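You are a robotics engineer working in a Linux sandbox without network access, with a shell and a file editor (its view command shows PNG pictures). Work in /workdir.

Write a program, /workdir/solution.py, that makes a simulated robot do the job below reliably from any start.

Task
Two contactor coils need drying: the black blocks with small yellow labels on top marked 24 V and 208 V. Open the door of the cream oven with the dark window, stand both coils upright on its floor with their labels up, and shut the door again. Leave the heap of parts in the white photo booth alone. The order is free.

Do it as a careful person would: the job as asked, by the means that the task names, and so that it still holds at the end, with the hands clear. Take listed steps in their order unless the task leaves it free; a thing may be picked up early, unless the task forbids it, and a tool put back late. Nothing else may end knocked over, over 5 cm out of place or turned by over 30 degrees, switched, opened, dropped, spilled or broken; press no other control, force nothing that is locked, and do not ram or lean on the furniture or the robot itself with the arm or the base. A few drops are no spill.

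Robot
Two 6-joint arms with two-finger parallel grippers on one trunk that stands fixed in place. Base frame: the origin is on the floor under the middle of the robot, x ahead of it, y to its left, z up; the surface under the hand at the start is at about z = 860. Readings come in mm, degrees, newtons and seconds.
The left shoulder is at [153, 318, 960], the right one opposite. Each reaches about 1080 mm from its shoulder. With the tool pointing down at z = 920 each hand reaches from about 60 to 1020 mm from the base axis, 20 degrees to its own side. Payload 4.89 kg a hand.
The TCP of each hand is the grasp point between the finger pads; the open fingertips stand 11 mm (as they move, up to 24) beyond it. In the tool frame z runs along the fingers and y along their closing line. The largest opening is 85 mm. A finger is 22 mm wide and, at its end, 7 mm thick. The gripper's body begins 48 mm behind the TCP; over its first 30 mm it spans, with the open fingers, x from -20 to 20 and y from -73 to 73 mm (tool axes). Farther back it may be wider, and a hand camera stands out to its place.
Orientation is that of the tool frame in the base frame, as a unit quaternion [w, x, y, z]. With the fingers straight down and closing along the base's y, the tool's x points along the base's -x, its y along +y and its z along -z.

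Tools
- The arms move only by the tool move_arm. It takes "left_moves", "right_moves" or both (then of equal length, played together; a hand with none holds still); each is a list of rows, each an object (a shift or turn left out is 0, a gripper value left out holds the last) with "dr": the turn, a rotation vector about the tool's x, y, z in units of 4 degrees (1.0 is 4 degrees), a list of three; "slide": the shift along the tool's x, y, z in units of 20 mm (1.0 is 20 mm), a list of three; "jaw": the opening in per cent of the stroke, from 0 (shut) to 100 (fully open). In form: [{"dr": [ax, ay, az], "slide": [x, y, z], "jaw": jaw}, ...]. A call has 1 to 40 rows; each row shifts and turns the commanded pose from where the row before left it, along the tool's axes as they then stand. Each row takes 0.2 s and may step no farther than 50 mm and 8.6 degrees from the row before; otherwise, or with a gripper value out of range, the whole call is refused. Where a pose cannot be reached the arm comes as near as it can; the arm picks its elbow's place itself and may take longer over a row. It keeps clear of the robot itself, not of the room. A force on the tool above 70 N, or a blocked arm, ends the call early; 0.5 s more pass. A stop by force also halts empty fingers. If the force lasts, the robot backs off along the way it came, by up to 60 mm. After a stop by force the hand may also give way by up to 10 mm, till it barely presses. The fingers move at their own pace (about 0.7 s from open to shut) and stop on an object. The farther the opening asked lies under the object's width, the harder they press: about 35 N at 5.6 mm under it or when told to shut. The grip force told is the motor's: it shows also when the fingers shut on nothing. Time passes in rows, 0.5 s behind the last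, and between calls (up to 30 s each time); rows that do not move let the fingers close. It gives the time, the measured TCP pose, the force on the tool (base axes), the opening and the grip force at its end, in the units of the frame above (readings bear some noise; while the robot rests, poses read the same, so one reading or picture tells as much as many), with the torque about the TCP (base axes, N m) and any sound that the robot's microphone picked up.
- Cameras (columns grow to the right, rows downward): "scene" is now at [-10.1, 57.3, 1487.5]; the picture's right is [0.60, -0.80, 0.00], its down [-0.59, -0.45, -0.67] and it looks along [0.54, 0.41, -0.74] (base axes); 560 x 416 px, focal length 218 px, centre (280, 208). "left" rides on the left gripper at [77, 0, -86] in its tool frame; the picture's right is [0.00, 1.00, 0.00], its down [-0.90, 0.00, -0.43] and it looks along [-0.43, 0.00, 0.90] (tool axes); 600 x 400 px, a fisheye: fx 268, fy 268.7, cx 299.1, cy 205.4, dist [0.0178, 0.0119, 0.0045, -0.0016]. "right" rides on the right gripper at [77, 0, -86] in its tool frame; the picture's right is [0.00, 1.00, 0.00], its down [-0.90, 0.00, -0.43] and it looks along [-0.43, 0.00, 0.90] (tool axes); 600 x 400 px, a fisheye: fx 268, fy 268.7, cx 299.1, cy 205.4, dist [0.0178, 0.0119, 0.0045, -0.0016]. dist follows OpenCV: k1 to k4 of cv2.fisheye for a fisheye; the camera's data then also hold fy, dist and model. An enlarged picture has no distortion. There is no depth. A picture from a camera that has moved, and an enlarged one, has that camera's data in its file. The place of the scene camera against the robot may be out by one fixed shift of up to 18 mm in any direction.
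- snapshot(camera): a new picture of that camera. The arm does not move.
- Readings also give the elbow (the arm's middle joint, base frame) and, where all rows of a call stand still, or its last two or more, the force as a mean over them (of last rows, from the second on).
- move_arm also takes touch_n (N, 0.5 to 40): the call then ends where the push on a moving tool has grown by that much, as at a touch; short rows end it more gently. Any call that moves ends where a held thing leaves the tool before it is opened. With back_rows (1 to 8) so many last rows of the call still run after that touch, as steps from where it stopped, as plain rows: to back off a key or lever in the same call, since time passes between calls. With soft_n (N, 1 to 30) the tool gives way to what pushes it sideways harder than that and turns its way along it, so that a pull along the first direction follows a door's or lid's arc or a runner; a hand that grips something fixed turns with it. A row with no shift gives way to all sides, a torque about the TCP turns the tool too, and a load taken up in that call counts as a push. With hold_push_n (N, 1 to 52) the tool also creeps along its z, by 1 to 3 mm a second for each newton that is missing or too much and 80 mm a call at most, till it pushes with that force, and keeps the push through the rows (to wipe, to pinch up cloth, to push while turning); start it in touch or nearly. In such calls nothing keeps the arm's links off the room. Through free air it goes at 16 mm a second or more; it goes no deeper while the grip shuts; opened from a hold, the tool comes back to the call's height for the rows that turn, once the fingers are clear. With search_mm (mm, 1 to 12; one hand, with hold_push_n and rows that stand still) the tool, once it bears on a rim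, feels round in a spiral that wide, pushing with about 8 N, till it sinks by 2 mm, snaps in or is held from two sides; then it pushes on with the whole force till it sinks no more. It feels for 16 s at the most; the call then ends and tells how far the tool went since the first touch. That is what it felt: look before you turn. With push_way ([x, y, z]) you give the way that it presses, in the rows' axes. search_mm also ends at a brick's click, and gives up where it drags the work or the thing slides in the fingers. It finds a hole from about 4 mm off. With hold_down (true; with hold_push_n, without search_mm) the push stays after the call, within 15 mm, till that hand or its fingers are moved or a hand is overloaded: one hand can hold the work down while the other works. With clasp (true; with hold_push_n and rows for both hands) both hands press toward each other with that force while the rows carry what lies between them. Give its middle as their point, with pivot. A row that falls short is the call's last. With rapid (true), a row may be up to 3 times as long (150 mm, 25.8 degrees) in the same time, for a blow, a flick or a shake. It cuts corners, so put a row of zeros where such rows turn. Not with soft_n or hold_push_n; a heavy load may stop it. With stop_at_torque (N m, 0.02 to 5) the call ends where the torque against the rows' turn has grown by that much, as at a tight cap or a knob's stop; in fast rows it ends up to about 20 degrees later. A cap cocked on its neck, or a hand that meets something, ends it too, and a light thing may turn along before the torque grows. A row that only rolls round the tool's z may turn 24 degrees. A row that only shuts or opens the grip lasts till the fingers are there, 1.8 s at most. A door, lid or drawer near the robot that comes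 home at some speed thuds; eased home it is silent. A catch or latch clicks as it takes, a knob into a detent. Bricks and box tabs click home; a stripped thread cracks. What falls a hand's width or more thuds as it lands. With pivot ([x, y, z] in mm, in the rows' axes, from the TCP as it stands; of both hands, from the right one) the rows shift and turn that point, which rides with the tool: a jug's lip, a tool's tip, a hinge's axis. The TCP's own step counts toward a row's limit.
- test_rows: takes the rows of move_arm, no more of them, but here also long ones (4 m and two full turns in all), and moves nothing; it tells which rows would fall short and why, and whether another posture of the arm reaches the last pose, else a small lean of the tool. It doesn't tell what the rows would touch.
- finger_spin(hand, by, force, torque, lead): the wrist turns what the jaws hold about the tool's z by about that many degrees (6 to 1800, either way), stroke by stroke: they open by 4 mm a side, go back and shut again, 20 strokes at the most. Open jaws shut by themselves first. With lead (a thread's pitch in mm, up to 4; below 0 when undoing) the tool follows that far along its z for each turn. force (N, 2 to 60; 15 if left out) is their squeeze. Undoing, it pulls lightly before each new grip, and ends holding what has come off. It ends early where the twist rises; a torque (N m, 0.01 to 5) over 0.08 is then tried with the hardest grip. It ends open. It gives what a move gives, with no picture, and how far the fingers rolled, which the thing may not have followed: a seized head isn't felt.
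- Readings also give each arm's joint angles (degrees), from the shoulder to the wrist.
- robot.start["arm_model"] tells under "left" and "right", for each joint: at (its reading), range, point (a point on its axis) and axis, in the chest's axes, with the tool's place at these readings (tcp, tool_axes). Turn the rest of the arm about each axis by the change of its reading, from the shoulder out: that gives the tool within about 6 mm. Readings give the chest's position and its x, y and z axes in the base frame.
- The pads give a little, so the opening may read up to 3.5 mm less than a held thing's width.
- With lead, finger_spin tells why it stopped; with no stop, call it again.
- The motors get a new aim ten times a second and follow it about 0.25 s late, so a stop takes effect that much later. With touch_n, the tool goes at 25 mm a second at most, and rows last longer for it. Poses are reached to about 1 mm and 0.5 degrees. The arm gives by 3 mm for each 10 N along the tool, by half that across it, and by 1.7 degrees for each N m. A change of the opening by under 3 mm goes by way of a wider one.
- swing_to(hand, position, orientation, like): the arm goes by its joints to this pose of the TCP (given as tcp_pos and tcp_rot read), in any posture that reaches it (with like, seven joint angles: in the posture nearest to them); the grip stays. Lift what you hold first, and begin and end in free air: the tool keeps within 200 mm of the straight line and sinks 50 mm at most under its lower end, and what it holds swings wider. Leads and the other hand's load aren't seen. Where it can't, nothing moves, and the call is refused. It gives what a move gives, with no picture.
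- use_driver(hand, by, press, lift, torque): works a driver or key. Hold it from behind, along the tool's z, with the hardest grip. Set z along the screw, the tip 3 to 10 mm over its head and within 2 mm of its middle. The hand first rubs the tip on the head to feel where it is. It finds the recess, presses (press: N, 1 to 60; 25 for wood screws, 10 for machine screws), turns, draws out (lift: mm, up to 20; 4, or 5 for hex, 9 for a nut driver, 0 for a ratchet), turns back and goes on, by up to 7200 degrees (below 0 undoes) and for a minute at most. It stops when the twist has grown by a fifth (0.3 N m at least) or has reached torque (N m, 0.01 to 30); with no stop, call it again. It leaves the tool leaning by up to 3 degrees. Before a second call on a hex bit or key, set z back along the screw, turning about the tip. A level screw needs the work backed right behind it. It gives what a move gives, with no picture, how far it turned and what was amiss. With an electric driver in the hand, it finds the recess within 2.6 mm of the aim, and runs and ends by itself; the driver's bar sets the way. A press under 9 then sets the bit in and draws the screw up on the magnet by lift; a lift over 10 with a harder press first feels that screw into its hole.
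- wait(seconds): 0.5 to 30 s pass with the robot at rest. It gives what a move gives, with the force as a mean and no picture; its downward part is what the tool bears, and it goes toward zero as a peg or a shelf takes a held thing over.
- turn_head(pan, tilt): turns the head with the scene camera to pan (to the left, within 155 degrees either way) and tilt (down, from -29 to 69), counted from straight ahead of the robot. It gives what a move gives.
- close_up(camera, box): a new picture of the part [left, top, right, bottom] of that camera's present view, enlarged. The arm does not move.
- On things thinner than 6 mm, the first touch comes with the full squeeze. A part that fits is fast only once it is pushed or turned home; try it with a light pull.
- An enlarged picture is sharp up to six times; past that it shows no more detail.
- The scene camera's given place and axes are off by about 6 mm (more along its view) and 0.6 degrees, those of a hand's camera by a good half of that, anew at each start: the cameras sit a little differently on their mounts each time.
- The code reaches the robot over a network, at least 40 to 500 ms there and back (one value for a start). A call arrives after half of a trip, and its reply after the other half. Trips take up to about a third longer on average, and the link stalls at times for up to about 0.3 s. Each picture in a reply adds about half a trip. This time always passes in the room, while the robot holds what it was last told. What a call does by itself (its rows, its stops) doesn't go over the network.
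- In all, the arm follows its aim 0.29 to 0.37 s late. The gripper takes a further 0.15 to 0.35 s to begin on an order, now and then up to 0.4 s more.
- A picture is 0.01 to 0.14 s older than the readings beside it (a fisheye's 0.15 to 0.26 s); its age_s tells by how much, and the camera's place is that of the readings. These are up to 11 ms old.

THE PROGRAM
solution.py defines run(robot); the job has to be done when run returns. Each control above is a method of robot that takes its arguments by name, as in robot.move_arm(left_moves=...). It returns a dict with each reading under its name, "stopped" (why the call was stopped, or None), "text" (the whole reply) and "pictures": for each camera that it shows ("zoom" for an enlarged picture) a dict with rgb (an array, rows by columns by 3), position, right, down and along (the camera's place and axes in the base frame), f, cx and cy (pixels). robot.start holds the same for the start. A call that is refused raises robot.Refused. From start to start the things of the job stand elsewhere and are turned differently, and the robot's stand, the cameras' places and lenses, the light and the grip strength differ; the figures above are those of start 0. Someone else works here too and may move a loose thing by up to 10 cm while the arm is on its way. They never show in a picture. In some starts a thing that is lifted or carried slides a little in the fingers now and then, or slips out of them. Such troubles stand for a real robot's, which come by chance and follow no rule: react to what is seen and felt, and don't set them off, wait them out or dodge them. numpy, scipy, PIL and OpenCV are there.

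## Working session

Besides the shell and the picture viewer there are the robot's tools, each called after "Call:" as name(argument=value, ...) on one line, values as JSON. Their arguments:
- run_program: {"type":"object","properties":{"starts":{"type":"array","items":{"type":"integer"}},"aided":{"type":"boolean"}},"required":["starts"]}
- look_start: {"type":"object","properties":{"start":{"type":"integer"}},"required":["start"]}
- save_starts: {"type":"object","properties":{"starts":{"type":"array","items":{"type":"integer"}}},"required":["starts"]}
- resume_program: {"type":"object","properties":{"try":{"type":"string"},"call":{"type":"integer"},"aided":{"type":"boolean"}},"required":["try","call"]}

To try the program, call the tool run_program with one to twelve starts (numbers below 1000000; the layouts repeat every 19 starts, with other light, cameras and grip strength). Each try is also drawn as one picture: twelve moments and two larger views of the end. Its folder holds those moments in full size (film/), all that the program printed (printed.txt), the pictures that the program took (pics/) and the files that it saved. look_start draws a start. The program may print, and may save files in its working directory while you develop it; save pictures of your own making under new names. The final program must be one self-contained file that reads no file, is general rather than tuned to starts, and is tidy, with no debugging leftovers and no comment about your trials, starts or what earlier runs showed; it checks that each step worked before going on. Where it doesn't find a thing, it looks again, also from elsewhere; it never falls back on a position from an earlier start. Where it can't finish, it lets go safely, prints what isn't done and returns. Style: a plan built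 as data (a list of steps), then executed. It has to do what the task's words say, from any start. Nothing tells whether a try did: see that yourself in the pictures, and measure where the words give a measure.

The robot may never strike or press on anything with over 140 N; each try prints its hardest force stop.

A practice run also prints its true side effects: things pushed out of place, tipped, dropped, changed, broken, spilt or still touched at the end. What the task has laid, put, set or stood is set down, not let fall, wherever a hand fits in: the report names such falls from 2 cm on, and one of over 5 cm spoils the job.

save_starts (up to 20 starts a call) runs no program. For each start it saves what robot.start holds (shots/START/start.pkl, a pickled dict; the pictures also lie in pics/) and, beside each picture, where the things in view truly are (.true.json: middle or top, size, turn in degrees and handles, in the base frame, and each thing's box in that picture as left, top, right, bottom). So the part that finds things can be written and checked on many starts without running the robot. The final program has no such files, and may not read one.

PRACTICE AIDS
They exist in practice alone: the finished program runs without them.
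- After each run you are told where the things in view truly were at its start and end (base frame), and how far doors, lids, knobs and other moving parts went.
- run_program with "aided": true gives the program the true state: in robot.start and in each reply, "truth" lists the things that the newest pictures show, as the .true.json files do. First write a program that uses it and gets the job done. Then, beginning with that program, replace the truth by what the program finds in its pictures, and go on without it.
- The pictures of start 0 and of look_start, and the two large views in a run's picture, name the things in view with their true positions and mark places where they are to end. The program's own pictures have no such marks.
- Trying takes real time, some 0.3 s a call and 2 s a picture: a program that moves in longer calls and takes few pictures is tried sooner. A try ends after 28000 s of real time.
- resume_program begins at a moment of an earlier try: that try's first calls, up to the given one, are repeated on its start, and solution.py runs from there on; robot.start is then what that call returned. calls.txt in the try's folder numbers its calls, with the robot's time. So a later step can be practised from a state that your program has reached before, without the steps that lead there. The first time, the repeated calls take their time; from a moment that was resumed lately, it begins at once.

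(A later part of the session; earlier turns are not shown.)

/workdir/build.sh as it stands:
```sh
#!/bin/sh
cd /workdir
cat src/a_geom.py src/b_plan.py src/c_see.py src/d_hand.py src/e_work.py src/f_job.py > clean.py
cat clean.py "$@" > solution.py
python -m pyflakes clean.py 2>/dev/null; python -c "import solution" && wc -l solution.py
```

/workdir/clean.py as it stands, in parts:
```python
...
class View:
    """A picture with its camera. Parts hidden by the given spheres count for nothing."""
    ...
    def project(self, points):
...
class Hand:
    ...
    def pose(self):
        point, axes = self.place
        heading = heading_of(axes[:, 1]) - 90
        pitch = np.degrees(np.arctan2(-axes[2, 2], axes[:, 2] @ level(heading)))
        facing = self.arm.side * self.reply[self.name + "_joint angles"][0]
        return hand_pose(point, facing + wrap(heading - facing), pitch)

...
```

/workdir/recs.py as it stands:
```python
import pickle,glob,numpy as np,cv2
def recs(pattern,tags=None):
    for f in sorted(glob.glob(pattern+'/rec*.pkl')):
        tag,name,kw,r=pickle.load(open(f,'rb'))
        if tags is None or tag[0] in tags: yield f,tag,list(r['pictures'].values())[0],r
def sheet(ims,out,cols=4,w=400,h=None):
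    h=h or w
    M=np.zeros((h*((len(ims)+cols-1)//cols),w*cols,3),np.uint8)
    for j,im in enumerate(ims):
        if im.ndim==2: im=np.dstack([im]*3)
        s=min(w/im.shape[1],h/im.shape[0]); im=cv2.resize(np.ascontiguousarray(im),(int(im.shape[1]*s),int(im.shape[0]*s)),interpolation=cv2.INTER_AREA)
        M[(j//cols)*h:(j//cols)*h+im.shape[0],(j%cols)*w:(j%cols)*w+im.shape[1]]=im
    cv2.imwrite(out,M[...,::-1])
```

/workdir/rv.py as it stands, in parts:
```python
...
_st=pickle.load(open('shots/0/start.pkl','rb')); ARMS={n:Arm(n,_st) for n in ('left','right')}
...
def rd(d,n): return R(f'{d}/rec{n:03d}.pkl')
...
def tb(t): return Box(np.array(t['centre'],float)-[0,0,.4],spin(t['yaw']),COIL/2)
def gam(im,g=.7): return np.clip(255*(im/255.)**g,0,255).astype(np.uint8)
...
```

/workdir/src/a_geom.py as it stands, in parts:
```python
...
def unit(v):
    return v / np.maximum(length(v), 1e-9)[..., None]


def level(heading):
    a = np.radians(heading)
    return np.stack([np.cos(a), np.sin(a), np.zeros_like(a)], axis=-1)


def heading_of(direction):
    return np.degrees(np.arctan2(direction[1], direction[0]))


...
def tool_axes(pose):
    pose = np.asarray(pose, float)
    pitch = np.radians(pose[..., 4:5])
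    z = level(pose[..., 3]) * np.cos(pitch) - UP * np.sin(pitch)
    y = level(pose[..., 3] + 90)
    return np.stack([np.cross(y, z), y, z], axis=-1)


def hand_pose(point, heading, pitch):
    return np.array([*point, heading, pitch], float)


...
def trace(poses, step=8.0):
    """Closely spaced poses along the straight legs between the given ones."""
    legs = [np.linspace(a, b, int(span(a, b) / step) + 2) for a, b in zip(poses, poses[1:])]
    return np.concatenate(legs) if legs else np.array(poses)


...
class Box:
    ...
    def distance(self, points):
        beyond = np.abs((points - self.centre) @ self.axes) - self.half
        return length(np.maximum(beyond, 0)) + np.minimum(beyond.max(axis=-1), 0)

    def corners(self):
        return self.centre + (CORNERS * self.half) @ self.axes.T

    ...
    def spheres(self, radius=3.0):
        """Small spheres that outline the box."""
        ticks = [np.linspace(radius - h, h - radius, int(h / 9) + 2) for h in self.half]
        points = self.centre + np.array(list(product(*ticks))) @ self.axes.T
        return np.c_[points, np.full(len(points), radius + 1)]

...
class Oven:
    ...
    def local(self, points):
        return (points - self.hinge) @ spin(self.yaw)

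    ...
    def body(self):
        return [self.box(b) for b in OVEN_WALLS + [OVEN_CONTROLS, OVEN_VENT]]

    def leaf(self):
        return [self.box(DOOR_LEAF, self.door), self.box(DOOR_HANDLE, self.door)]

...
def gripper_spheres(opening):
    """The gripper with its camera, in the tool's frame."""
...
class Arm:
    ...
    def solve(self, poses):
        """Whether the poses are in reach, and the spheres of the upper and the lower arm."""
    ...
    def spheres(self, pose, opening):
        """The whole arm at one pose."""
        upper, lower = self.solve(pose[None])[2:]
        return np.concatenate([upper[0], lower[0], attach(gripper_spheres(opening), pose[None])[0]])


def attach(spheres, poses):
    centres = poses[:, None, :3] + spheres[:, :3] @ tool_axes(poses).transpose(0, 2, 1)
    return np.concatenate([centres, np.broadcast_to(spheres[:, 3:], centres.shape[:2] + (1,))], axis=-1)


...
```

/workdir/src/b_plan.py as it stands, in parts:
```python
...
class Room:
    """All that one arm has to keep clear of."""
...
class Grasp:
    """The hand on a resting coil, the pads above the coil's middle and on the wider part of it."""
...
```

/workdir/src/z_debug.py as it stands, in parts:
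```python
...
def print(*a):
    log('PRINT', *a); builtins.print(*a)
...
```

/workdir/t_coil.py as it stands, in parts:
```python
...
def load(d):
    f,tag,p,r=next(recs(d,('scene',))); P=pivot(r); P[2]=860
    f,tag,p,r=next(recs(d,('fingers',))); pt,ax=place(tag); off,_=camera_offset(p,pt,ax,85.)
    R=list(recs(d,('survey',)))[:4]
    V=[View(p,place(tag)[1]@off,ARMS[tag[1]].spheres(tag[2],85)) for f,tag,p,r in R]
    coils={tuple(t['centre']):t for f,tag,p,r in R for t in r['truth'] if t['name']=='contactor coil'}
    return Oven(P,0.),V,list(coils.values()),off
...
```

```bash
cd /workdir && ls runs runs/009_start6 && cat runs/009_start6/log.txt | head -80 && sed -n 36,50p runs/009_start6/calls.txt | cut -c1-260
```

```text
runs:
002_start0
003_start0
004_start0
005_start1
005_start10
005_start12
005_start2
005_start3
005_start4
005_start5
005_start6
005_start7
005_start9
006_start9
007_start9
008_start5
009_start2
009_start6

runs/009_start6:
calls.txt
film
film.png
heights016.npy
heights037.npy
heights086.npy
heights116.npy
heights146.npy
heights176.npy
heights206.npy
log.txt
pics
printed.txt
rec004.pkl
rec006.pkl
rec008.pkl
rec010.pkl
rec012.pkl
rec014.pkl
rec016.pkl
rec025.pkl
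rec027.pkl
rec029.pkl
rec031.pkl
rec033.pkl
rec035.pkl
rec037.pkl
rec039.pkl
rec041.pkl
rec046.pkl
rec054.pkl
rec056.pkl
rec058.pkl
rec060.pkl
rec062.pkl
rec064.pkl
rec066.pkl
rec068.pkl
rec070.pkl
rec072.pkl
rec074.pkl
rec076.pkl
rec078.pkl
rec080.pkl
rec082.pkl
rec084.pkl
rec086.pkl
rec088.pkl
rec090.pkl
rec092.pkl
rec094.pkl
rec096.pkl
rec098.pkl
rec100.pkl
rec102.pkl
rec104.pkl
rec106.pkl
rec108.pkl
rec110.pkl
rec112.pkl
rec114.pkl
rec116.pkl
rec118.pkl
rec120.pkl
rec122.pkl
rec124.pkl
rec126.pkl
rec128.pkl
rec130.pkl
rec132.pkl
rec134.pkl
rec136.pkl
rec138.pkl
rec140.pkl
rec142.pkl
rec144.pkl
rec146.pkl
rec148.pkl
rec150.pkl
rec152.pkl
rec154.pkl
rec156.pkl
rec158.pkl
rec160.pkl
rec162.pkl
rec164.pkl
rec166.pkl
rec168.pkl
rec170.pkl
rec172.pkl
rec174.pkl
rec176.pkl
rec178.pkl
rec180.pkl
rec182.pkl
rec184.pkl
rec186.pkl
rec188.pkl
rec190.pkl
rec192.pkl
rec194.pkl
rec196.pkl
rec198.pkl
rec200.pkl
rec202.pkl
rec204.pkl
rec206.pkl
solution.py
   4   10.7 spot_oven [Oven([980.5 411. ] 0.0), 0.87]
   6   15.2 camera_offset [[-0.5 -1.2 -0.2], 0.76]
   8   19.4 fit_oven [Oven([979.2 408.5] -0.1), 0.83]
   8   19.4 table_edges [-497.00, 42.00]
  16   35.0 any [Box([-318.3   -3.1   35.5] yaw 79 tilt 0 ERR [ 2.   0.1 -0.5] 1 tt 0), 0.81] lab 0.25
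  16   35.0 any [Box([-232.  -216.9   35.5] yaw -77 tilt 0 ERR [ 1.8 -0.9 -0.5] -1 tt 0), 0.84] lab 0.46
  16   35.0 door_hold [15, 45]
  20   51.9 arc 4.8 F 4 w 9.7
  21   60.1 arc 106.3 F 4 w 9.2
  25   66.9 fit_door [107.00, 0.36]
  37   92.4 any [Box([-318.3   -3.7   35.5] yaw 77 tilt 0 ERR [ 2.  -0.5 -0.5] -1 tt 0), 0.81] lab 0.25
  37   92.4 any [Box([-232.  -216.9   35.5] yaw -77 tilt 0 ERR [ 1.8 -0.9 -0.5] -1 tt 0), 0.84] lab 0.45
  37   92.4 plan_stowing Grasp([745.2 198.8 905.  -76.9  31. ])
  39  103.1 fit_coil [Box([-232.2 -215.6   35.5] yaw -75 tilt 0 ERR [ 1.5  0.4 -0.5] 1 tt 0), 0.57] moved [-0.2  1.2  0. ]
  39  103.1 plan_stowing Grasp([744.8 200.  905.  -75.4  31. ])
  41  109.1 fit_coil [Box([-232.5 -217.4   35.5] yaw -75 tilt 0 ERR [ 1.3 -1.4 -0.5] 1 tt 0), 0.93] moved [-0.2 -1.8  0. ]
  44  116.6 insertion 10.7 (array([ 56.1, -75.4,  85. ]), array([29.9, 31. ]), np.float64(11.0))
  46  124.2 held Box([ -30.  -123.7   85.5] yaw 30 tilt 1 ERR [ 0.9  0.9 -0.5] 1 tt 1) 0.73 before Box([ -29.6 -123.6   86.6] yaw 30 tilt 0 ERR [1.4 1.  0.6] 1 tt 1)
  46  124.2 insertion 9.1 (array([ 56.5, -75.3,  86.6]), array([29.9, 31. ]), np.float64(11.0))
  stop 49 133.8 stopped in row 12 (left hand): the force on the tool changed by as much as was asked; the commanded pose now l F [-0.7, 1.0, 1.4]
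  52  139.1 set_down Box([ 62.4 -71.8  75.5] yaw 30 tilt 0 ERR [ 1.5  1.6 -0.5] 1 tt 0)
PRINT stand the first coil in the oven: the coil does not stand in the oven
  68  169.3 any [Box([-264.5  -68.2   10.5] yaw 73 tilt 90 ERR [ 1.6 -1.1  0.5] 0 tt 90), 0.90] lab 0.00
  72  179.7 fit_coil [Box([-265.5  -67.2   10.5] yaw 73 tilt 90 ERR [ 0.6 -0.1  0.5] 0 tt 90), 0.78] moved [-1.  1.  0.]
  82  198.1 any [Box([-263.9  -68.2   10.5] yaw 73 tilt 90 ERR [ 2.2 -1.1  0.5] 0 tt 90), 0.78] lab 0.01
  82  198.1 any [Box([ -25.1 -511.8   26. ] yaw 6 tilt 90), 0.43] lab 0.00
  82  198.1 any [Box([ -25.1 -511.9   26. ] yaw 6 tilt 90), 0.43] lab 0.00
  86  210.0 fit_coil [Box([-265.4  -67.2   10.5] yaw 73 tilt 90 ERR [ 0.7 -0.1  0.5] 0 tt 90), 0.79] moved [-1.5  1.   0. ]
PRINT stand the first coil in the oven: a coil is not to be seen
  98  234.9 any [Box([-264.5  -68.2   10.5] yaw 73 tilt 90 ERR [ 1.6 -1.1  0.5] 0 tt 90), 0.90] lab 0.00
 102  247.1 fit_coil [Box([-265.5  -67.2   10.5] yaw 73 tilt 90 ERR [ 0.6 -0.1  0.5] 0 tt 90), 0.79] moved [-1.  1.  0.]
 112  265.4 any [Box([-263.9  -67.5   10.5] yaw 73 tilt 90 ERR [ 2.2 -0.5  0.5] 0 tt 90), 0.79] lab 0.00
 112  265.4 any [Box([ -24.5 -511.2   26. ] yaw 7 tilt 90), 0.43] lab 0.00
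 112  265.4 any [Box([ -24.5 -511.3   26. ] yaw 7 tilt 90), 0.43] lab 0.00
 112  265.4 any [Box([ -48.9 -598.8   26. ] yaw -84 tilt 90), 0.42] lab 0.00
 116  278.2 fit_coil [Box([-264.9  -67.    10.5] yaw 73 tilt 90 ERR [1.2 0.  0.5] 0 tt 90), 0.80] moved [-1.   0.5  0. ]
PRINT stand the first coil in the oven: a coil is not to be seen
 128  302.9 any [Box([-265.1  -68.2   10.5] yaw 73 tilt 90 ERR [ 1.  -1.1  0.5] 0 tt 90), 0.90] lab 0.00
 132  312.3 fit_coil [Box([-265.1  -67.2   10.5] yaw 73 tilt 90 ERR [ 1.  -0.1  0.5] 0 tt 90), 0.79] moved [0. 1. 0.]
 142  330.6 any [Box([-263.9  -68.2   10.5] yaw 73 tilt 90 ERR [ 2.2 -1.1  0.5] 0 tt 90), 0.78] lab 0.00
 142  330.6 any [Box([ -25.1 -511.8   26. ] yaw 6 tilt 90), 0.43] lab 0.00
 142  330.6 any [Box([ -25.1 -511.9   26. ] yaw 6 tilt 90), 0.43] lab 0.00
 142  330.6 any [Box([ -50.8 -593.1   26. ] yaw 96 tilt 90), 0.43] lab 0.00
 146  344.6 fit_coil [Box([-265.4  -67.2   10.5] yaw 73 tilt 90 ERR [ 0.7 -0.1  0.5] 0 tt 90), 0.80] moved [-1.5  1.   0. ]
PRINT stand the first coil in the oven: a coil is not to be seen
 158  369.4 any [Box([-264.5  -68.2   10.5] yaw 73 tilt 90 ERR [ 1.6 -1.1  0.5] 0 tt 90), 0.90] lab 0.00
 162  382.5 fit_coil [Box([-265.   -66.7   10.5] yaw 73 tilt 90 ERR [1.1 0.4 0.5] 0 tt 90), 0.79] moved [-0.5  1.5  0. ]
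 172  401.0 any [Box([-263.9  -68.2   10.5] yaw 73 tilt 90 ERR [ 2.2 -1.1  0.5] 0 tt 90), 0.78] lab 0.00
 172  401.0 any [Box([ -23.9 -511.8   26. ] yaw 6 tilt 90), 0.43] lab 0.00
 172  401.0 any [Box([ -23.9 -511.9   26. ] yaw 6 tilt 90), 0.43] lab 0.00
 172  401.0 any [Box([ -50.2 -595.6   26. ] yaw 98 tilt 90), 0.43] lab 0.00
 176  412.8 fit_coil [Box([-264.9  -67.2   10.5] yaw 73 tilt 90 ERR [ 1.2 -0.1  0.5] 0 tt 90), 0.79] moved [-1.  1.  0.]
PRINT stand the first coil in the oven: a coil is not to be seen
 188  439.1 any [Box([-264.5  -68.2   10.5] yaw 73 tilt 90 ERR [ 1.6 -1.1  0.5] 0 tt 90), 0.90] lab 0.00
 192  452.5 fit_coil [Box([-265.   -66.7   10.5] yaw 73 tilt 90 ERR [1.1 0.4 0.5] 0 tt 90), 0.79] moved [-0.5  1.5  0. ]
 202  470.9 any [Box([-263.9  -68.2   10.5] yaw 73 tilt 90 ERR [ 2.2 -1.1  0.5] 0 tt 90), 0.78] lab 0.00
 202  470.9 any [Box([ -24.5 -511.8   26. ] yaw 9 tilt 90), 0.42] lab 0.00
 202  470.9 any [Box([ -24.5 -511.9   26. ] yaw 9 tilt 90), 0.42] lab 0.00
 206  483.7 fit_coil [Box([-265.4  -66.7   10.5] yaw 73 tilt 90 ERR [0.7 0.4 0.5] 0 tt 90), 0.79] moved [-1.5  1.5  0. ]
PRINT stand the first coil in the oven: a coil is not to be seen
PRINT Not done: stand the first coil in the oven; stand the second coil in the oven; shut the door; take the hands away
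cpu 98.278852168
36 92.4 s move_arm
37 92.4 s snapshot
38 103.1 s move_arm
39 103.1 s close_up
40 109.1 s move_arm
41 109.1 s close_up
42 113.4 s move_arm
43 115.1 s move_arm
44 116.6 s move_arm
45 124.2 s move_arm
46 124.2 s close_up
47 125.7 s move_arm
48 130.8 s move_arm
49 133.8 s move_arm
50 134.7 s move_arm
```

```bash
cd /workdir && cat runs/009_start6/printed.txt | cut -c1-600; ls runs/009_start6/film; python rv.py 009_start6 37 39 41 46
```

```text
stand the first coil in the oven: the coil does not stand in the oven
stand the first coil in the oven: a coil is not to be seen
stand the first coil in the oven: a coil is not to be seen
stand the first coil in the oven: a coil is not to be seen
stand the first coil in the oven: a coil is not to be seen
stand the first coil in the oven: a coil is not to be seen
Not done: stand the first coil in the oven; stand the second coil in the oven; shut the door; take the hands away
00_0s.png
01_28s.png
02_52s.png
03_81s.png
04_109s.png
05_139s.png
06_169s.png
07_223s.png
08_275s.png
09_345s.png
10_410s.png
11_491s.png
37 survey [ -93.5 -178.8  304.9] [-30.3  76.8] [([-234.0, -216.0, 36.0], -76.0, 0), ([-320.0, -3.0, 36.0], 78.0, 0)]
39 inspect [-207.2 -217.7  206.6] [-0.1 84.6] [([-234.0, -216.0, 36.0], -76.0, 0), ([-320.0, -3.0, 36.0], 78.0, 0)]
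41 pick [-250.1 -146.    83.6] [-75.2  30.9] [([-234.0, -216.0, 36.0], -76.0, 0), ([-320.0, -3.0, 36.0], 78.0, 0)]
46 see_load [ -35.6 -127.    96.1] [29.8 31. ] [([-31.0, -125.0, 86.0], 29.0, 1), ([-266.0, -67.0, 10.0], 73.0, 90)]
```

View /workdir/runs/009_start6/film/04_109s.png

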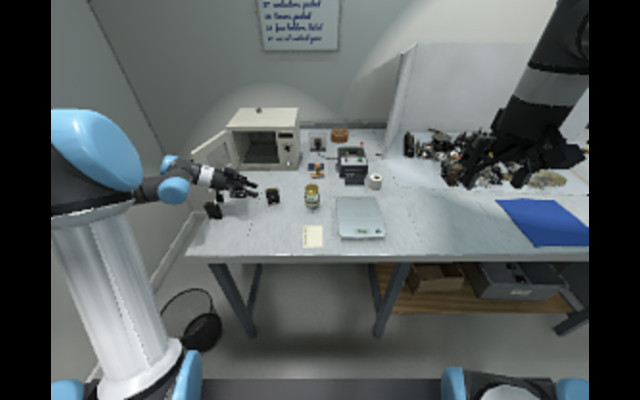

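```bash
cd /workdir && cat > t_knock.py <<'EOF'
from rv import *
d='runs/009_start6'
r=rd(d,41); r2=rd(d,46)
ov=r.oven
c1,c2=[tb(t) for t in r.coils]
g=Grasp(c1,*r.pose[3:])
arm=ARMS['left']
room=Room(arm,ov.body()+ov.leaf()+[c2],ARMS['right'].spheres(r.idle,85))
route=room.route(g.lifted,r2.pose,g.width,g.load)
print([np.r_[ov.local(p[:3]),p[3:]].round().tolist() for p in route])
for P in (trace([r.pose,g.pose,g.lifted],15),trace(route,15)):
  hand=attach(gripper_spheres(30),P); f,j,u,l=arm.solve(P)
  for p,h,lo in zip(P,hand,l):
    dh=c2.distance(h[:,:3])-h[:,3]; dl=c2.distance(lo[:,:3])-lo[:,3]
    print(np.r_[ov.local(p[:3]),p[3:]].round(), dh.min().round(),dh.argmin(),dl.min().round(),dl.argmin())
EOF
python t_knock.py
```

```text
[[-236.0, -209.0, 67.0, -75.0, 31.0], [-116.0, -156.0, 97.0, -29.0, 31.0], [-36.0, -127.0, 96.0, 30.0, 31.0]]
[-250. -146.   84.  -75.   31.] 12.0 10 58.0 22
[-248. -157.   77.  -75.   31.] 17.0 10 53.0 22
[-245. -167.   71.  -75.   31.] 21.0 10 48.0 22
[-243. -178.   64.  -75.   31.] 28.0 10 44.0 22
[-240. -188.   58.  -75.   31.] 36.0 10 41.0 22
[-238. -199.   52.  -75.   31.] 45.0 10 40.0 22
[-236. -209.   45.  -75.   31.] 53.0 2 41.0 22
[-236. -209.   45.  -75.   31.] 53.0 2 41.0 22
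[-236. -209.   56.  -75.   31.] 54.0 10 49.0 22
[-236. -209.   67.  -75.   31.] 54.0 10 58.0 22
[-236. -209.   67.  -75.   31.] 54.0 10 58.0 22
[-228. -206.   69.  -72.   31.] 54.0 10 59.0 22
[-221. -203.   71.  -69.   31.] 54.0 10 60.0 22
[-213. -199.   73.  -66.   31.] 54.0 10 60.0 16
[-206. -196.   75.  -64.   31.] 55.0 10 56.0 16
[-198. -193.   76.  -61.   31.] 56.0 10 52.0 14
[-191. -189.   78.  -58.   31.] 57.0 10 49.0 14
[-183. -186.   80.  -55.   31.] 59.0 10 45.0 14
[-176. -183.   82.  -52.   31.] 61.0 10 42.0 14
[-168. -179.   84.  -49.   31.] 63.0 10 39.0 15
[-161. -176.   86.  -46.   31.] 66.0 10 36.0 15
[-154. -173.   88.  -43.   31.] 69.0 10 33.0 15
[-146. -169.   90.  -40.   31.] 72.0 10 31.0 15
[-139. -166.   91.  -37.   31.] 76.0 10 30.0 15
[-131. -163.   93.  -34.   31.] 80.0 10 29.0 15
[-124. -159.   95.  -31.   31.] 85.0 10 28.0 15
[-116. -156.   97.  -29.   31.] 90.0 10 29.0 15
[-116. -156.   97.  -29.   31.] 90.0 10 29.0 15
[-112. -154.   97.  -25.   31.] 94.0 10 29.0 13
[-107. -153.   97.  -22.   31.] 99.0 10 29.0 13
[-102. -151.   97.  -18.   31.] 104.0 10 26.0 12
[ -97. -149.   97.  -15.   31.] 110.0 10 24.0 12
[ -93. -148.   97.  -11.   31.] 116.0 10 23.0 12
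[ -88. -146.   97.   -8.   31.] 122.0 10 22.0 11
[ -83. -144.   97.   -5.   31.] 129.0 10 21.0 11
[ -78. -142.   97.   -1.   31.] 137.0 10 20.0 11
[ -74. -141.   97.    2.   31.] 144.0 10 20.0 9
[ -69. -139.   97.    6.   31.] 152.0 10 20.0 10
[ -64. -137.   96.    9.   31.] 161.0 10 21.0 10
[ -59. -136.   96.   13.   31.] 169.0 10 22.0 10
[ -55. -134.   96.   16.   31.] 178.0 10 26.0 10
[ -50. -132.   96.   20.   31.] 187.0 10 32.0 10
[ -45. -130.   96.   23.   31.] 196.0 10 39.0 10
[ -40. -129.   96.   26.   31.] 206.0 10 49.0 10
[ -36. -127.   96.   30.   31.] 211.0 52 59.0 10
```

```bash
cd /workdir && cat > src/x_knock.py <<'EOF'

import pickle
def run(robot):
    st = robot.start
    s0 = pickle.load(open('/workdir/shots/0/start.pkl','rb')) if 0 else None
    print(list(st.keys()))
    name='left'
    def place(r):
        w,x,y,z=r['left_tcp_rot']; return np.array(r['left_tcp_pos']),Rotation.from_quat([x,y,z,w]).as_matrix()
    ov=Oven(np.array([979.2,408.5,860]),-0.1)
    route=[hand_pose(ov.point(p[:3]),p[3],p[4]) for p in ([-236.0, -209.0, 67.0, -75.0, 31.0], [-116.0, -156.0, 97.0, -29.0, 31.0], [-36.0, -127.0, 96.0, 30.0, 31.0])]
    robot.turn_head(pan=32,tilt=45)
    r=robot.snapshot(camera='scene')
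    print([(t['centre'],t['yaw'],t['tilt']) for t in r['truth'] if t['name']=='contactor coil'])
    for i,p in enumerate(trace(route,40)):
        point,axes=place(r)
        rows=[]
        n=2
        turn=Rotation.from_matrix(axes.T@tool_axes(p)).as_rotvec(degrees=True)
        for k in range(1,n+1):
            a=axes@Rotation.from_rotvec(turn*(k-1)/n,degrees=True).as_matrix()
            rows.append({'slide':(((p[:3]-point)/n)@a/20).tolist(),'dr':(turn/n/4).tolist()})
        robot.move_arm(left_moves=rows)
        r=robot.close_up(camera='scene',box=[200,130,360,290])
        pickle.dump(r,open(f'k{i:02d}.pkl','wb'))
        print(i,np.round(r['left_joint angles']),[(np.round(ov.local(np.array(t['centre']))).tolist(),t['yaw'],t['tilt']) for t in r['truth'] if t['name']=='contactor coil'])
EOF
./build.sh src/x_knock.py; cat t_model.py | head -40
```

```text
1348 solution.py
import sys,pickle,json; exec(open('src/a_geom.py').read())
from tri import cam
st=pickle.load(open('shots/0/start.pkl','rb'))
L,R=Arm('left',st),Arm('right',st)
print(L.offsets,L.upper,L.fore,L.wrist,L.hand,L.side,R.side)
for a,p in [(L,[600,330,1060,-30,50]),(L,[547.5,497,1035.2,-87,45]),(R,[450,-100,1200,90,45]),(R,[473.8,-18.8,1142.4,0,90])]:
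    print(a.solve(np.array([p],float))[:2])
def draw(f,sph):
    c=cam(f+'.json'); im=cv2.resize(cv2.imread(f+'.png'),None,fx=1.5,fy=1.5)
    for x in sph:
        d=x[:3]-c['position']; z=d@c['along']
        if z<30: continue
        cv2.circle(im,(int(1.5*(c['cx']+c['f']*(d@c['right'])/z)),int(1.5*(c['cy']+c['f']*(d@c['down'])/z))),int(1.5*c['f']*x[3]/z),(0,255,0),1)
    return im[-624:,:840]
a=draw('runs/002_start0/pics/008_zoom',L.spheres(np.array([559.8,259.5,1048.2,0,45.]),85))
b=draw('runs/003_start0/pics/039_zoom',L.spheres(np.array([501.9,230.6,1152.5,0,90.]),85))
c=draw('runs/003_start0/pics/041_zoom',L.spheres(np.array([500.2,229.8,1148.6,90,90.]),25))
cv2.imwrite('pics/a.png',np.hstack([a[:,:600],b[:,50:650],c[:,50:550]]))
```

Call:
resume_program(try="009_start6", call=44, aided=true)

```text
start 6: the program crashed; ended at 118 s after 2 calls; force stops 0; side effects: coil is still touched; picture: runs/010_start6/film.png
truly, at the start (base frame, mm): dryer door middle [979.0, 298.0, 988.0], turned to 0.0 degrees (shut 0.0, open 110.0); contactor coil middle [745.0, 193.0, 896.0], turned -76.0 degrees; coil dryer chamber top [1090.0, 293.0, 900.0], turned -90.0 degrees; contactor coil middle [659.0, 406.0, 896.0], turned 78.0 degrees; test card middle [560.0, 25.0, 860.0], turned 0.0 degrees; lid middle [720.0, 30.0, 949.0], turned -90.0 degrees; screw jar middle [720.0, 30.0, 906.0], turned -90.0 degrees; kitchen scale tare button middle [564.0, -205.0, 879.0], slid to -0.0 (shut 0.0, open 2.0); kitchen scale middle [650.0, -150.0, 869.0], turned -90.0 degrees
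truly, at the end (base frame, mm): dryer door middle [872.0, 439.0, 988.0], turned to 107.0 degrees (shut 0.0, open 110.0); contactor coil middle [746.0, 194.0, 917.0], turned -76.0 degrees; coil dryer chamber top [1090.0, 293.0, 900.0], turned -90.0 degrees; contactor coil middle [659.0, 406.0, 896.0], turned 78.0 degrees; lid middle [720.0, 30.0, 949.0], turned -90.0 degrees; screw jar middle [720.0, 30.0, 906.0], turned -90.0 degrees; dryer heat dial middle [981.0, 150.0, 986.0], turned to -50.0 degrees (shut -50.0, open 50.0); test card middle [560.0, 25.0, 860.0], turned 0.0 degrees; rubber stamp middle [933.0, 10.0, 899.0], turned -80.0 degrees; ink pad middle [1018.0, 20.0, 866.0], turned -90.0 degrees; kitchen scale middle [650.0, -150.0, 869.0], turned -90.0 degrees; printer power switch middle [957.0, -126.0, 945.0], turned to -25.0 degrees (shut -25.0, open 25.0); kitchen scale tare button middle [564.0, -205.0, 879.0], slid to -0.0 (shut 0.0, open 2.0); label printer cord middle [1119.0, -28.0, 871.0]; print key middle [962.0, -190.0, 935.0], slid to -0.0 (shut 0.0, open 4.0)
truly, parts that move: dryer door turns from 0 (shut) to 110 (open) degrees: 0 at the start, 0 to 107 on the way, 107 at the end; kitchen scale tare button slides from 0 (shut) to 2 (open) mm: -0 at the start, -0 to -0 on the way, -0 at the end; dryer heat dial turns from -50 (shut) to 50 (open) degrees: -50 at the start, -50 to -50 on the way, -50 at the end; dryer heat switch turns from -25 (shut) to 25 (open) degrees: -25 at the start, -25 to -25 on the way, -25 at the end; printer power switch turns from -25 (shut) to 25 (open) degrees: -25 at the start, -25 to -25 on the way, -25 at the end; print key slides from 0 (shut) to 4 (open) mm: -0 at the start, -0 to -0 on the way, -0 at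 the end; printer lid turns from 0 (shut) to 105 (open) degrees: -0 at the start, -0 to -0 on the way, -0 at the end
['stopped', 'text', 't', 'left_tcp_pos', 'left_tcp_rot', 'left_wrist_force', 'left_torque', 'left_width', 'left_finger_force', 'left_joint angles', 'left_elbow', 'right_tcp_pos', 'right_tcp_rot', 'right_wrist_force', 'right_torque', 'right_width', 'right_finger_force', 'right_joint angles', 'right_elbow', "left joints allow a turn about the tool's z of", 'chest position', 'chest axes', 'head pan, tilt', 'truth', 'pictures', 'arm_model']
[([746.0, 194.0, 917.0], -76.0, 1), ([659.0, 406.0, 896.0], 78.0, 0)]
Traceback (most recent call last):
  File "solution.py", line 1338, in run
    point,axes=place(r)
               ~~~~~^^^
  File "solution.py", line 1331, in place
    w,x,y,z=r['left_tcp_rot']; return np.array(r['left_tcp_pos']),Rotation.from_quat([x,y,z,w]).as_matrix()
            ~^^^^^^^^^^^^^^^^
KeyError: 'left_tcp_rot'
```

```bash
cd /workdir && sed -i "s/point,axes=place(r)/point,axes=place(st)/; s/^        robot.move_arm(left_moves=rows)/        st=robot.move_arm(left_moves=rows)/; s/np.round(r\['left_joint angles'\])/np.round(st['left_joint angles'])/; s/pickle.dump(r,/pickle.dump((r,st),/" src/x_knock.py && ./build.sh src/x_knock.py
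```

```text
1348 solution.py
```

Call:
resume_program(try="009_start6", call=44, aided=true)

```text
start 6: the program ran to its end; ended at 137 s after 32 calls; force stops 0; side effects: coil tipped; coil is still touched; picture: runs/011_start6/film.png
truly, at the start (base frame, mm): dryer door middle [979.0, 298.0, 988.0], turned to 0.0 degrees (shut 0.0, open 110.0); contactor coil middle [745.0, 193.0, 896.0], turned -76.0 degrees; coil dryer chamber top [1090.0, 293.0, 900.0], turned -90.0 degrees; contactor coil middle [659.0, 406.0, 896.0], turned 78.0 degrees; test card middle [560.0, 25.0, 860.0], turned 0.0 degrees; lid middle [720.0, 30.0, 949.0], turned -90.0 degrees; screw jar middle [720.0, 30.0, 906.0], turned -90.0 degrees; kitchen scale tare button middle [564.0, -205.0, 879.0], slid to -0.0 (shut 0.0, open 2.0); kitchen scale middle [650.0, -150.0, 869.0], turned -90.0 degrees
truly, at the end (base frame, mm): dryer door middle [872.0, 439.0, 988.0], turned to 107.0 degrees (shut 0.0, open 110.0); contactor coil middle [947.0, 284.0, 945.0], turned 30.0 degrees; contactor coil middle [741.0, 359.0, 870.0], turned 59.0 degrees; dryer heat dial middle [981.0, 150.0, 986.0], turned to -50.0 degrees (shut -50.0, open 50.0); dryer heat switch middle [976.0, 150.0, 915.0], turned to -25.0 degrees (shut -25.0, open 25.0); rubber stamp middle [933.0, 10.0, 899.0], turned -80.0 degrees; ink pad middle [1018.0, 20.0, 866.0], turned -90.0 degrees; lid middle [720.0, 30.0, 949.0], turned -90.0 degrees; screw jar middle [720.0, 30.0, 906.0], turned -90.0 degrees; label printer plug middle [1177.0, 10.0, 922.0], turned -90.0 degrees; label printer cord middle [1119.0, -28.0, 871.0]; printer power switch middle [957.0, -126.0, 945.0], turned to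 -25.0 degrees (shut -25.0, open 25.0); kitchen scale tare button middle [564.0, -205.0, 879.0], slid to -0.0 (shut 0.0, open 2.0)
truly, parts that move: dryer door turns from 0 (shut) to 110 (open) degrees: 0 at the start, 0 to 107 on the way, 107 at the end; kitchen scale tare button slides from 0 (shut) to 2 (open) mm: -0 at the start, -0 to -0 on the way, -0 at the end; dryer heat switch turns from -25 (shut) to 25 (open) degrees: -25 at the start, -25 to -25 on the way, -25 at the end; dryer heat dial turns from -50 (shut) to 50 (open) degrees: -50 at the start, -50 to -50 on the way, -50 at the end; printer power switch turns from -25 (shut) to 25 (open) degrees: -25 at the start, -25 to -25 on the way, -25 at the end; print key slides from 0 (shut) to 4 (open) mm: -0 at the start, -0 to -0 on the way, -0 at the end
['stopped', 'text', 't', 'left_tcp_pos', 'left_tcp_rot', 'left_wrist_force', 'left_torque', 'left_width', 'left_finger_force', 'left_joint angles', 'left_elbow', 'right_tcp_pos', 'right_tcp_rot', 'right_wrist_force', 'right_torque', 'right_width', 'right_finger_force', 'right_joint angles', 'right_elbow', "left joints allow a turn about the tool's z of", 'chest position', 'chest axes', 'head pan, tilt', 'truth', 'pictures', 'arm_model']
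[([746.0, 194.0, 917.0], -76.0, 1), ([659.0, 406.0, 896.0], 78.0, 0)]
0 [-11.  34.   0. 101. 142.  31. -81.] [([-234.0, -213.0, 57.0], -75.0, 0), ([-320.0, -3.0, 36.0], 78.0, 0)]
1 [-11.  35.   0. 101. 155.  33. -68.] [([-215.0, -204.0, 62.0], -68.0, 0), ([-320.0, -3.0, 36.0], 78.0, 0)]
2 [-10.  37.   0. 101. 168.  36. -54.] [([-194.0, -196.0, 66.0], -60.0, 1), ([-320.0, -3.0, 36.0], 78.0, 0)]
3 [-10.  38.   0. 100. 176.  41. -44.] [([-173.0, -186.0, 72.0], -53.0, 0), ([-320.0, -3.0, 36.0], 78.0, 0)]
4 [ -9.  39.   0.  99. 183.  47. -34.] [([-152.0, -177.0, 77.0], -44.0, 1), ([-320.0, -3.0, 36.0], 78.0, 0)]
5 [ -8.  40.   0.  97. 186.  53. -27.] [([-132.0, -168.0, 82.0], -37.0, 0), ([-320.0, -3.0, 36.0], 78.0, 0)]
6 [ -6.  41.   0.  95. 189.  60. -20.] [([-112.0, -159.0, 87.0], -29.0, 0), ([-320.0, -3.0, 36.0], 78.0, 0)]
7 [ -6.  41.   0.  95. 189.  60. -20.] [([-112.0, -159.0, 87.0], -29.0, 0), ([-320.0, -3.0, 36.0], 78.0, 0)]
8 [ -4.  42.   0.  94. 192.  69. -14.] [([-100.0, -154.0, 87.0], -21.0, 0), ([-320.0, -3.0, 36.0], 78.0, 0)]
9 [ -2.  43.   0.  92. 193.  78.  -7.] [([-88.0, -149.0, 87.0], -12.0, 0), ([-320.0, -3.0, 36.0], 78.0, 0)]
10 [  1.  44.   0.  89. 192.  87.  -2.] [([-76.0, -144.0, 87.0], -4.0, 0), ([-318.0, -8.0, 36.0], 78.0, 0)]
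11 [  3.  46.   0.  86. 190.  97.   4.] [([-65.0, -140.0, 86.0], 5.0, 0), ([-300.0, -34.0, 36.0], 76.0, 1)]
12 [  5.  48.   0.  81. 186. 106.  10.] [([-55.0, -135.0, 86.0], 13.0, 0), ([-290.0, -49.0, 36.0], 77.0, 2)]
13 [  7.  50.   0.  76. 182. 114.  16.] [([-43.0, -130.0, 87.0], 21.0, 0), ([-281.0, -58.0, 41.0], 75.0, 21)]
14 [  9.  53.   0.  70. 175. 122.  22.] [([-32.0, -125.0, 85.0], 30.0, 0), ([-238.0, -50.0, 10.0], 59.0, 90)]
```

```bash
cd /workdir && cat > t_k2.py <<'EOF'
from rv import *
ims=[]
for i in (6,9,11,13):
    r,st=pickle.load(open(f'runs/011_start6/k{i:02d}.pkl','rb'))
    pic=r['pictures']['zoom']; v=View(pic)
    w,x,y,z=st['left_tcp_rot']; ax=Rotation.from_quat([x,y,z,w]).as_matrix()
    h=heading_of(ax[:,1])-90; p=hand_pose(st['left_tcp_pos'],h,np.degrees(np.arctan2(-ax[2,2],ax[:,2]@level(h))))
    f,j,u,l=ARMS['left'].solve(p[None]); print(j,st['left_joint angles'],st['left_elbow'])
    print(l[0].round())
    im=gam(pic['rgb'],.8); ims.append(im.copy())
    for s in np.concatenate([u[0],l[0]]):
        c=v.project(s[:3]); d=(s[:3]-v.position)@v.axes[:,2]
        cv2.circle(im,tuple(c.round().astype(int)),int(s[3]*v.focal[0]/d),(255,0,0),1)
    ims.append(im)
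sheet(ims,'pics/a.png',4,450)
EOF
python t_k2.py | tail -30
```

```text
 [ 681.  252. 1046.   44.]
 [ 702.  251. 1080.   44.]
 [ 684.  249. 1092.   43.]
 [ 711.  252. 1075.   43.]
 [ 739.  254. 1058.   43.]
 [ 766.  257. 1042.   43.]]
[[  7.1  50.5  75.8 182.  114.6  15.8]] [7.1, 50.5, 0.0, 75.8, 182.1, 114.4, 15.9] [384.3, 373.1, 1229.4]
[[ 385.  372. 1230.   44.]
 [ 420.  368. 1204.   44.]
 [ 454.  364. 1179.   44.]
 [ 489.  359. 1153.   44.]
 [ 524.  355. 1127.   44.]
 [ 559.  350. 1101.   44.]
 [ 594.  346. 1075.   44.]
 [ 629.  342. 1050.   44.]
 [ 663.  337. 1024.   44.]
 [ 698.  333.  998.   44.]
 [ 701.  355.  998.   44.]
 [ 696.  318.  998.   44.]
 [ 692.  281.  998.   44.]
 [ 687.  244.  998.   44.]
 [ 683.  207.  998.   44.]
 [ 670.  209.  980.   44.]
 [ 693.  206. 1014.   44.]
 [ 716.  203. 1047.   44.]
 [ 738.  200. 1081.   44.]
 [ 721.  193. 1092.   43.]
 [ 747.  203. 1075.   43.]
 [ 772.  214. 1059.   43.]
 [ 798.  224. 1042.   43.]]
```

View /workdir/pics/a.png

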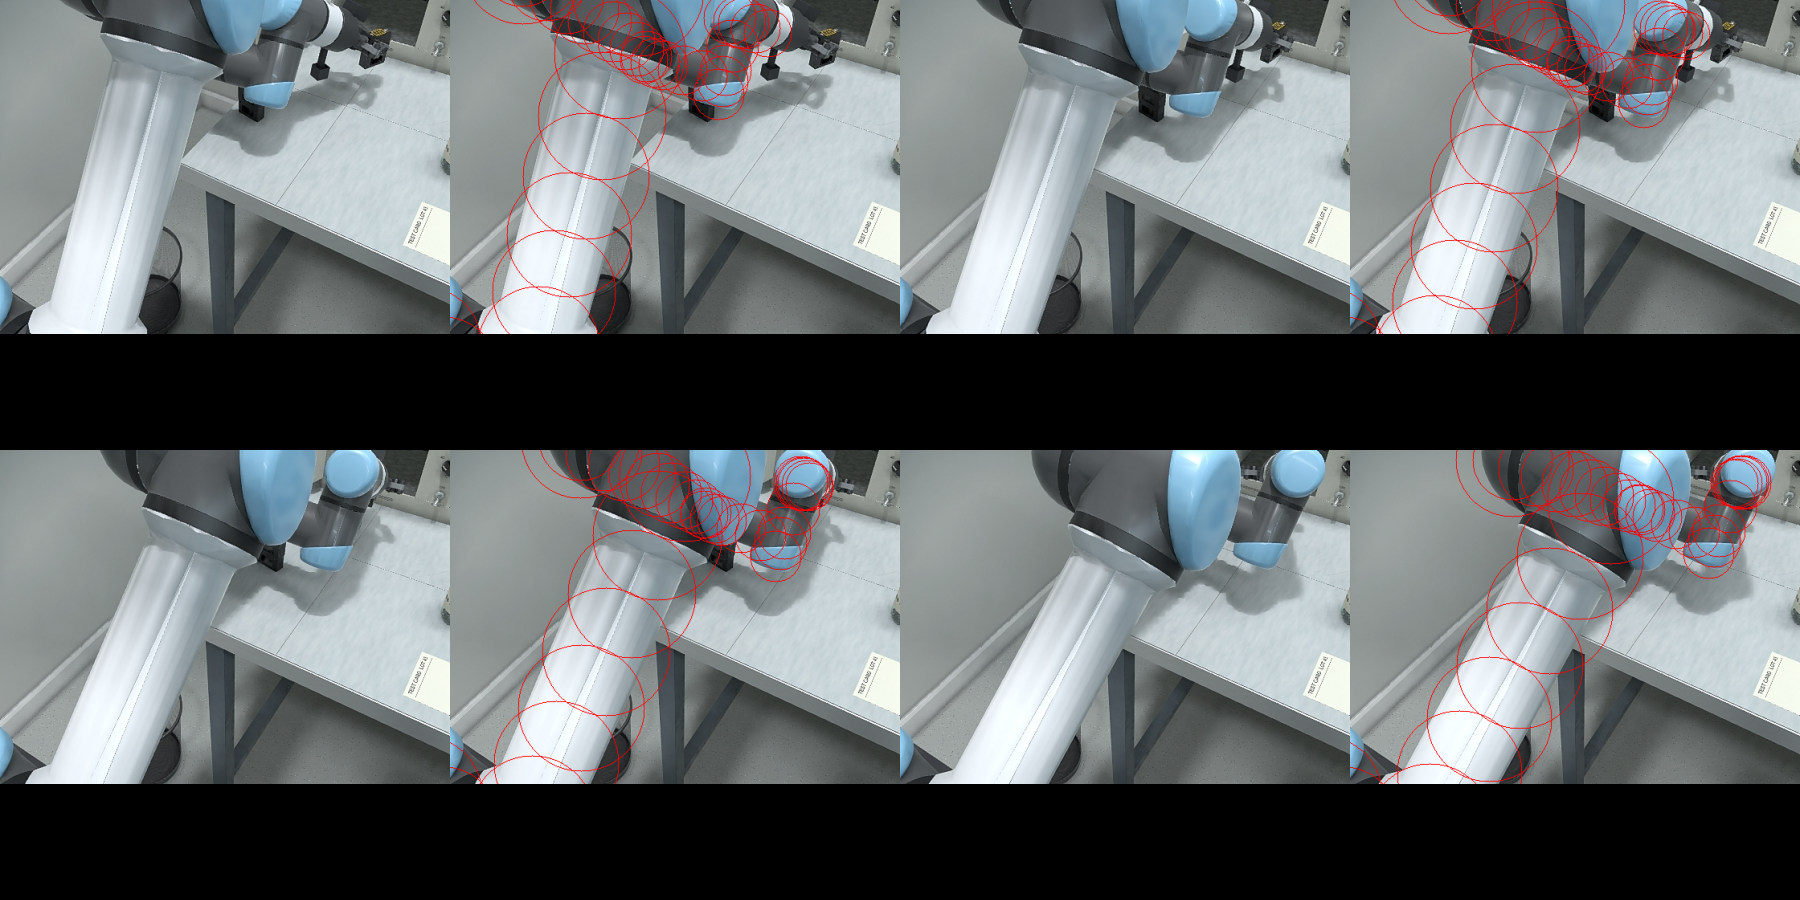

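```bash
cd /workdir && cat > t_k3.py <<'EOF'
from rv import *
A=ARMS['left']; print(A.offsets,A.upper,A.fore,A.wrist,A.hand)
for i in range(6,15):
    r,st=pickle.load(open(f'runs/011_start6/k{i:02d}.pkl','rb'))
    w,x,y,z=st['left_tcp_rot']; ax=Rotation.from_quat([x,y,z,w]).as_matrix()
    h=heading_of(ax[:,1])-90; p=hand_pose(st['left_tcp_pos'],h,np.degrees(np.arctan2(-ax[2,2],ax[:,2]@level(h))))
    f,j,u,l=A.solve(p[None]); l=l[0]
    t=[t for t in r['truth'] if t['name']=='contactor coil'][1]
    c=tb(t); fore=l[9,:3]; d=unit(l[9,:3]-l[0,:3]); ac=unit(l[10,:3]-l[14,:3]); n=np.cross(d,ac)
    F=np.array([d,ac,n])
    top=c.corners()[c.corners()[:,2]>900]
    print(i,'fore',fore.round(),'d',d.round(2),'top corners in forearm frame',((top-fore)@F.T).round().tolist(),t['tilt'], 'gap',(c.distance(l[:,:3])-l[:,3]).min().round())
print(json.dumps(_st['arm_model']['left']))
EOF
python t_k3.py
```

```text
[-138.   131.  -126.9] 425.0309284163341 392.05718970578766 99.98654 242.01475999999997
6 fore [ 609.  473. 1001.] d [ 0.7  0.1 -0.7] top corners in forearm frame [[81.0, -100.0, -17.0], [67.0, -93.0, -31.0], [92.0, -51.0, -5.0], [78.0, -44.0, -19.0]] 0 gap 28.0
7 fore [ 609.  473. 1001.] d [ 0.7  0.1 -0.7] top corners in forearm frame [[81.0, -100.0, -17.0], [67.0, -93.0, -31.0], [92.0, -51.0, -5.0], [78.0, -44.0, -19.0]] 0 gap 28.0
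8 fore [616. 452. 999.] d [ 0.7  0.1 -0.7] top corners in forearm frame [[79.0, -77.0, -17.0], [64.0, -71.0, -32.0], [89.0, -27.0, -7.0], [74.0, -21.0, -21.0]] 0 gap 29.0
9 fore [626. 430. 996.] d [ 0.7  0.  -0.7] top corners in forearm frame [[71.0, -53.0, -21.0], [57.0, -48.0, -35.0], [80.0, -2.0, -12.0], [66.0, 3.0, -27.0]] 0 gap 23.0
10 fore [640. 407. 996.] d [ 0.7 -0.  -0.7] top corners in forearm frame [[63.0, -33.0, -29.0], [48.0, -29.0, -43.0], [71.0, 18.0, -22.0], [56.0, 22.0, -36.0]] 0 gap 21.0
11 fore [657. 380. 995.] d [ 0.8 -0.  -0.7] top corners in forearm frame [[63.0, -32.0, -30.0], [47.0, -28.0, -43.0], [70.0, 19.0, -23.0], [55.0, 23.0, -37.0]] 1 gap 20.0
12 fore [676. 358. 998.] d [ 0.8 -0.1 -0.6] top corners in forearm frame [[57.0, -24.0, -39.0], [41.0, -21.0, -52.0], [63.0, 28.0, -35.0], [47.0, 31.0, -48.0]] 2 gap 22.0
13 fore [698. 333. 998.] d [ 0.8 -0.1 -0.6] top corners in forearm frame [[40.0, -9.0, -47.0], [23.0, -7.0, -60.0], [46.0, 42.0, -43.0], [29.0, 45.0, -56.0]] 21 gap 18.0
14 fore [ 722.  313. 1001.] d [ 0.8 -0.1 -0.5] top corners in forearm frame [[62.0, 20.0, -74.0], [46.0, 28.0, -85.0], [79.0, 68.0, -63.0], [62.0, 76.0, -74.0]] 90 gap 52.0Traceback (most recent call last):
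  File "/workdir/t_k3.py", line 13, in <module>
    print(json.dumps(_st['arm_model']['left']))
                     ^^^
NameError: name '_st' is not defined. Did you mean: 'st'?
```

```bash
cd /workdir && sed -n 1,40p t_feas.py; python - <<'EOF'
import pickle,json,numpy as np
st=pickle.load(open('shots/0/start.pkl','rb'))
m=st['arm_model']['left']
for k,v in m.items(): print(k,v)
print([k for k in st]); print(st.get("left joints allow a turn about the tool's z of"))
EOF
```

```text
import sys,pickle,json,time
for f in 'a_geom b_plan'.split(): exec(open(f'src/{f}.py').read())
def truth(i):
    T={};coils={}
    for c in ['scene','left','right']:
        for t in json.load(open(f'shots/{i}/pics/000_{c}.true.json'))['things']:
            if t['name']=='contactor coil': coils[tuple(t['centre'])]=t
            else: T[t['name']]=t
    bx=lambda t: Box(np.array(t['centre']),spin(t['yaw']),np.array(t['size'])/2)
    ov=Oven(np.array(T['dryer door']['pivot']),0.)
    obs=[bx(t) for t in T.values() if 'foot_top_z' in t and t['size'][2]>5]+[ov.box(((-60,-670,0),(90,-510,120)))]
    return ov,[bx(t) for t in coils.values()],obs
if __name__=='__main__':
  st=pickle.load(open('shots/0/start.pkl','rb'))
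  L,R=Arm('left',st),Arm('right',st)
  for i in range(19):
    ov,coils,obs=truth(i)
    arm,oth=(L,R) if ov.hinge[1]>115 else (R,L)
    other=oth.spheres(hand_pose([370,-330*oth.side,1230],0,90),85)
    res=[]
    for sl,pt in product((0,15,30),(40,50)):
        g=[]
        for a in np.linspace(0,106,10):
            o=Oven(ov.hinge,0,a); p=handle_pose(o,a,sl,pt)
            g.append(Room(arm,o.body()+obs+coils,other).gaps(np.array([p]),12)[0])
        res.append(f'{min(g):.0f}')
    ov.door=106; out=[]
    for k,c in enumerate(coils):
      yaw=np.degrees(np.arctan2(c.axes[1,0],c.axes[0,0])); s=[]
      for az in (wrap(yaw),wrap(yaw+180)):
        g=grasp_pose(c,az,32); pre=shifted(g,-60*level(az)+30*UP)
        room=Room(arm,ov.body()+ov.leaf()+obs+[coils[1-k]],other)
        gap=room.gap([pre,g,shifted(g,25*UP)],55); txt=f'{az:.0f}:{gap:.0f}'
        if gap>5:
            load=c.seen_from(g); e=resting_pose(load,ov.point([62,-68,47]),30,32); e=shifted(e,-105*level(30))
            t=time.time(); r=room.route(shifted(g,25*UP),e,21,load)
            txt+=f'[{len(r)} h{max(p[2] for p in r)-g[2]:.0f} {time.time()-t:.1f}s]' if r else '[none]'
        s.append(txt)
      out.append(' '.join(s))
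    print(i,arm.name,'door',' '.join(res),'|',' | '.join(out))
at [-42.54, -14.65, 0.0, 93.88, 79.24, 89.99, -42.55]
range [[-170.0, 170.0], [-95.0, 112.0], [0.0, 0.0], [2.0, 164.0], [-66.0, 273.0], [-170.0, 170.0], [-175.0, 175.0]]
point [[60.0, 420.0, 0.0], [153.3, 318.3, 0.0], [153.3, 318.3, 0.0], [-14.5, 342.1, 411.2], [269.3, 602.5, 484.4], [355.1, 509.0, 484.4], [428.8, 576.6, 384.5]]
axis [[0.0, 0.0, -1.0], [-0.6761, 0.7368, 0.0], [0.0, 0.0, 0.0], [-0.6761, 0.7368, 0.0], [0.6761, -0.7368, 0.0], [0.7368, 0.6761, 0.0002], [-0.0002, 0.0, 1.0]]
slides [False, False, False, False, False, False, False]
tcp [428.9, 576.6, 242.4]
tool_axes [[-1.0, 0.0001, -0.0002], [0.0001, 1.0, 0.0], [0.0002, 0.0, -1.0]]
['stopped', 'text', 't', 'left_tcp_pos', 'left_tcp_rot', 'left_wrist_force', 'left_torque', 'left_width', 'left_finger_force', 'left_joint angles', 'left_elbow', 'right_tcp_pos', 'right_tcp_rot', 'right_wrist_force', 'right_torque', 'right_width', 'right_finger_force', 'right_joint angles', 'right_elbow', 'chest position', 'chest axes', 'head pan, tilt', 'pictures', 'arm_model']
None
```

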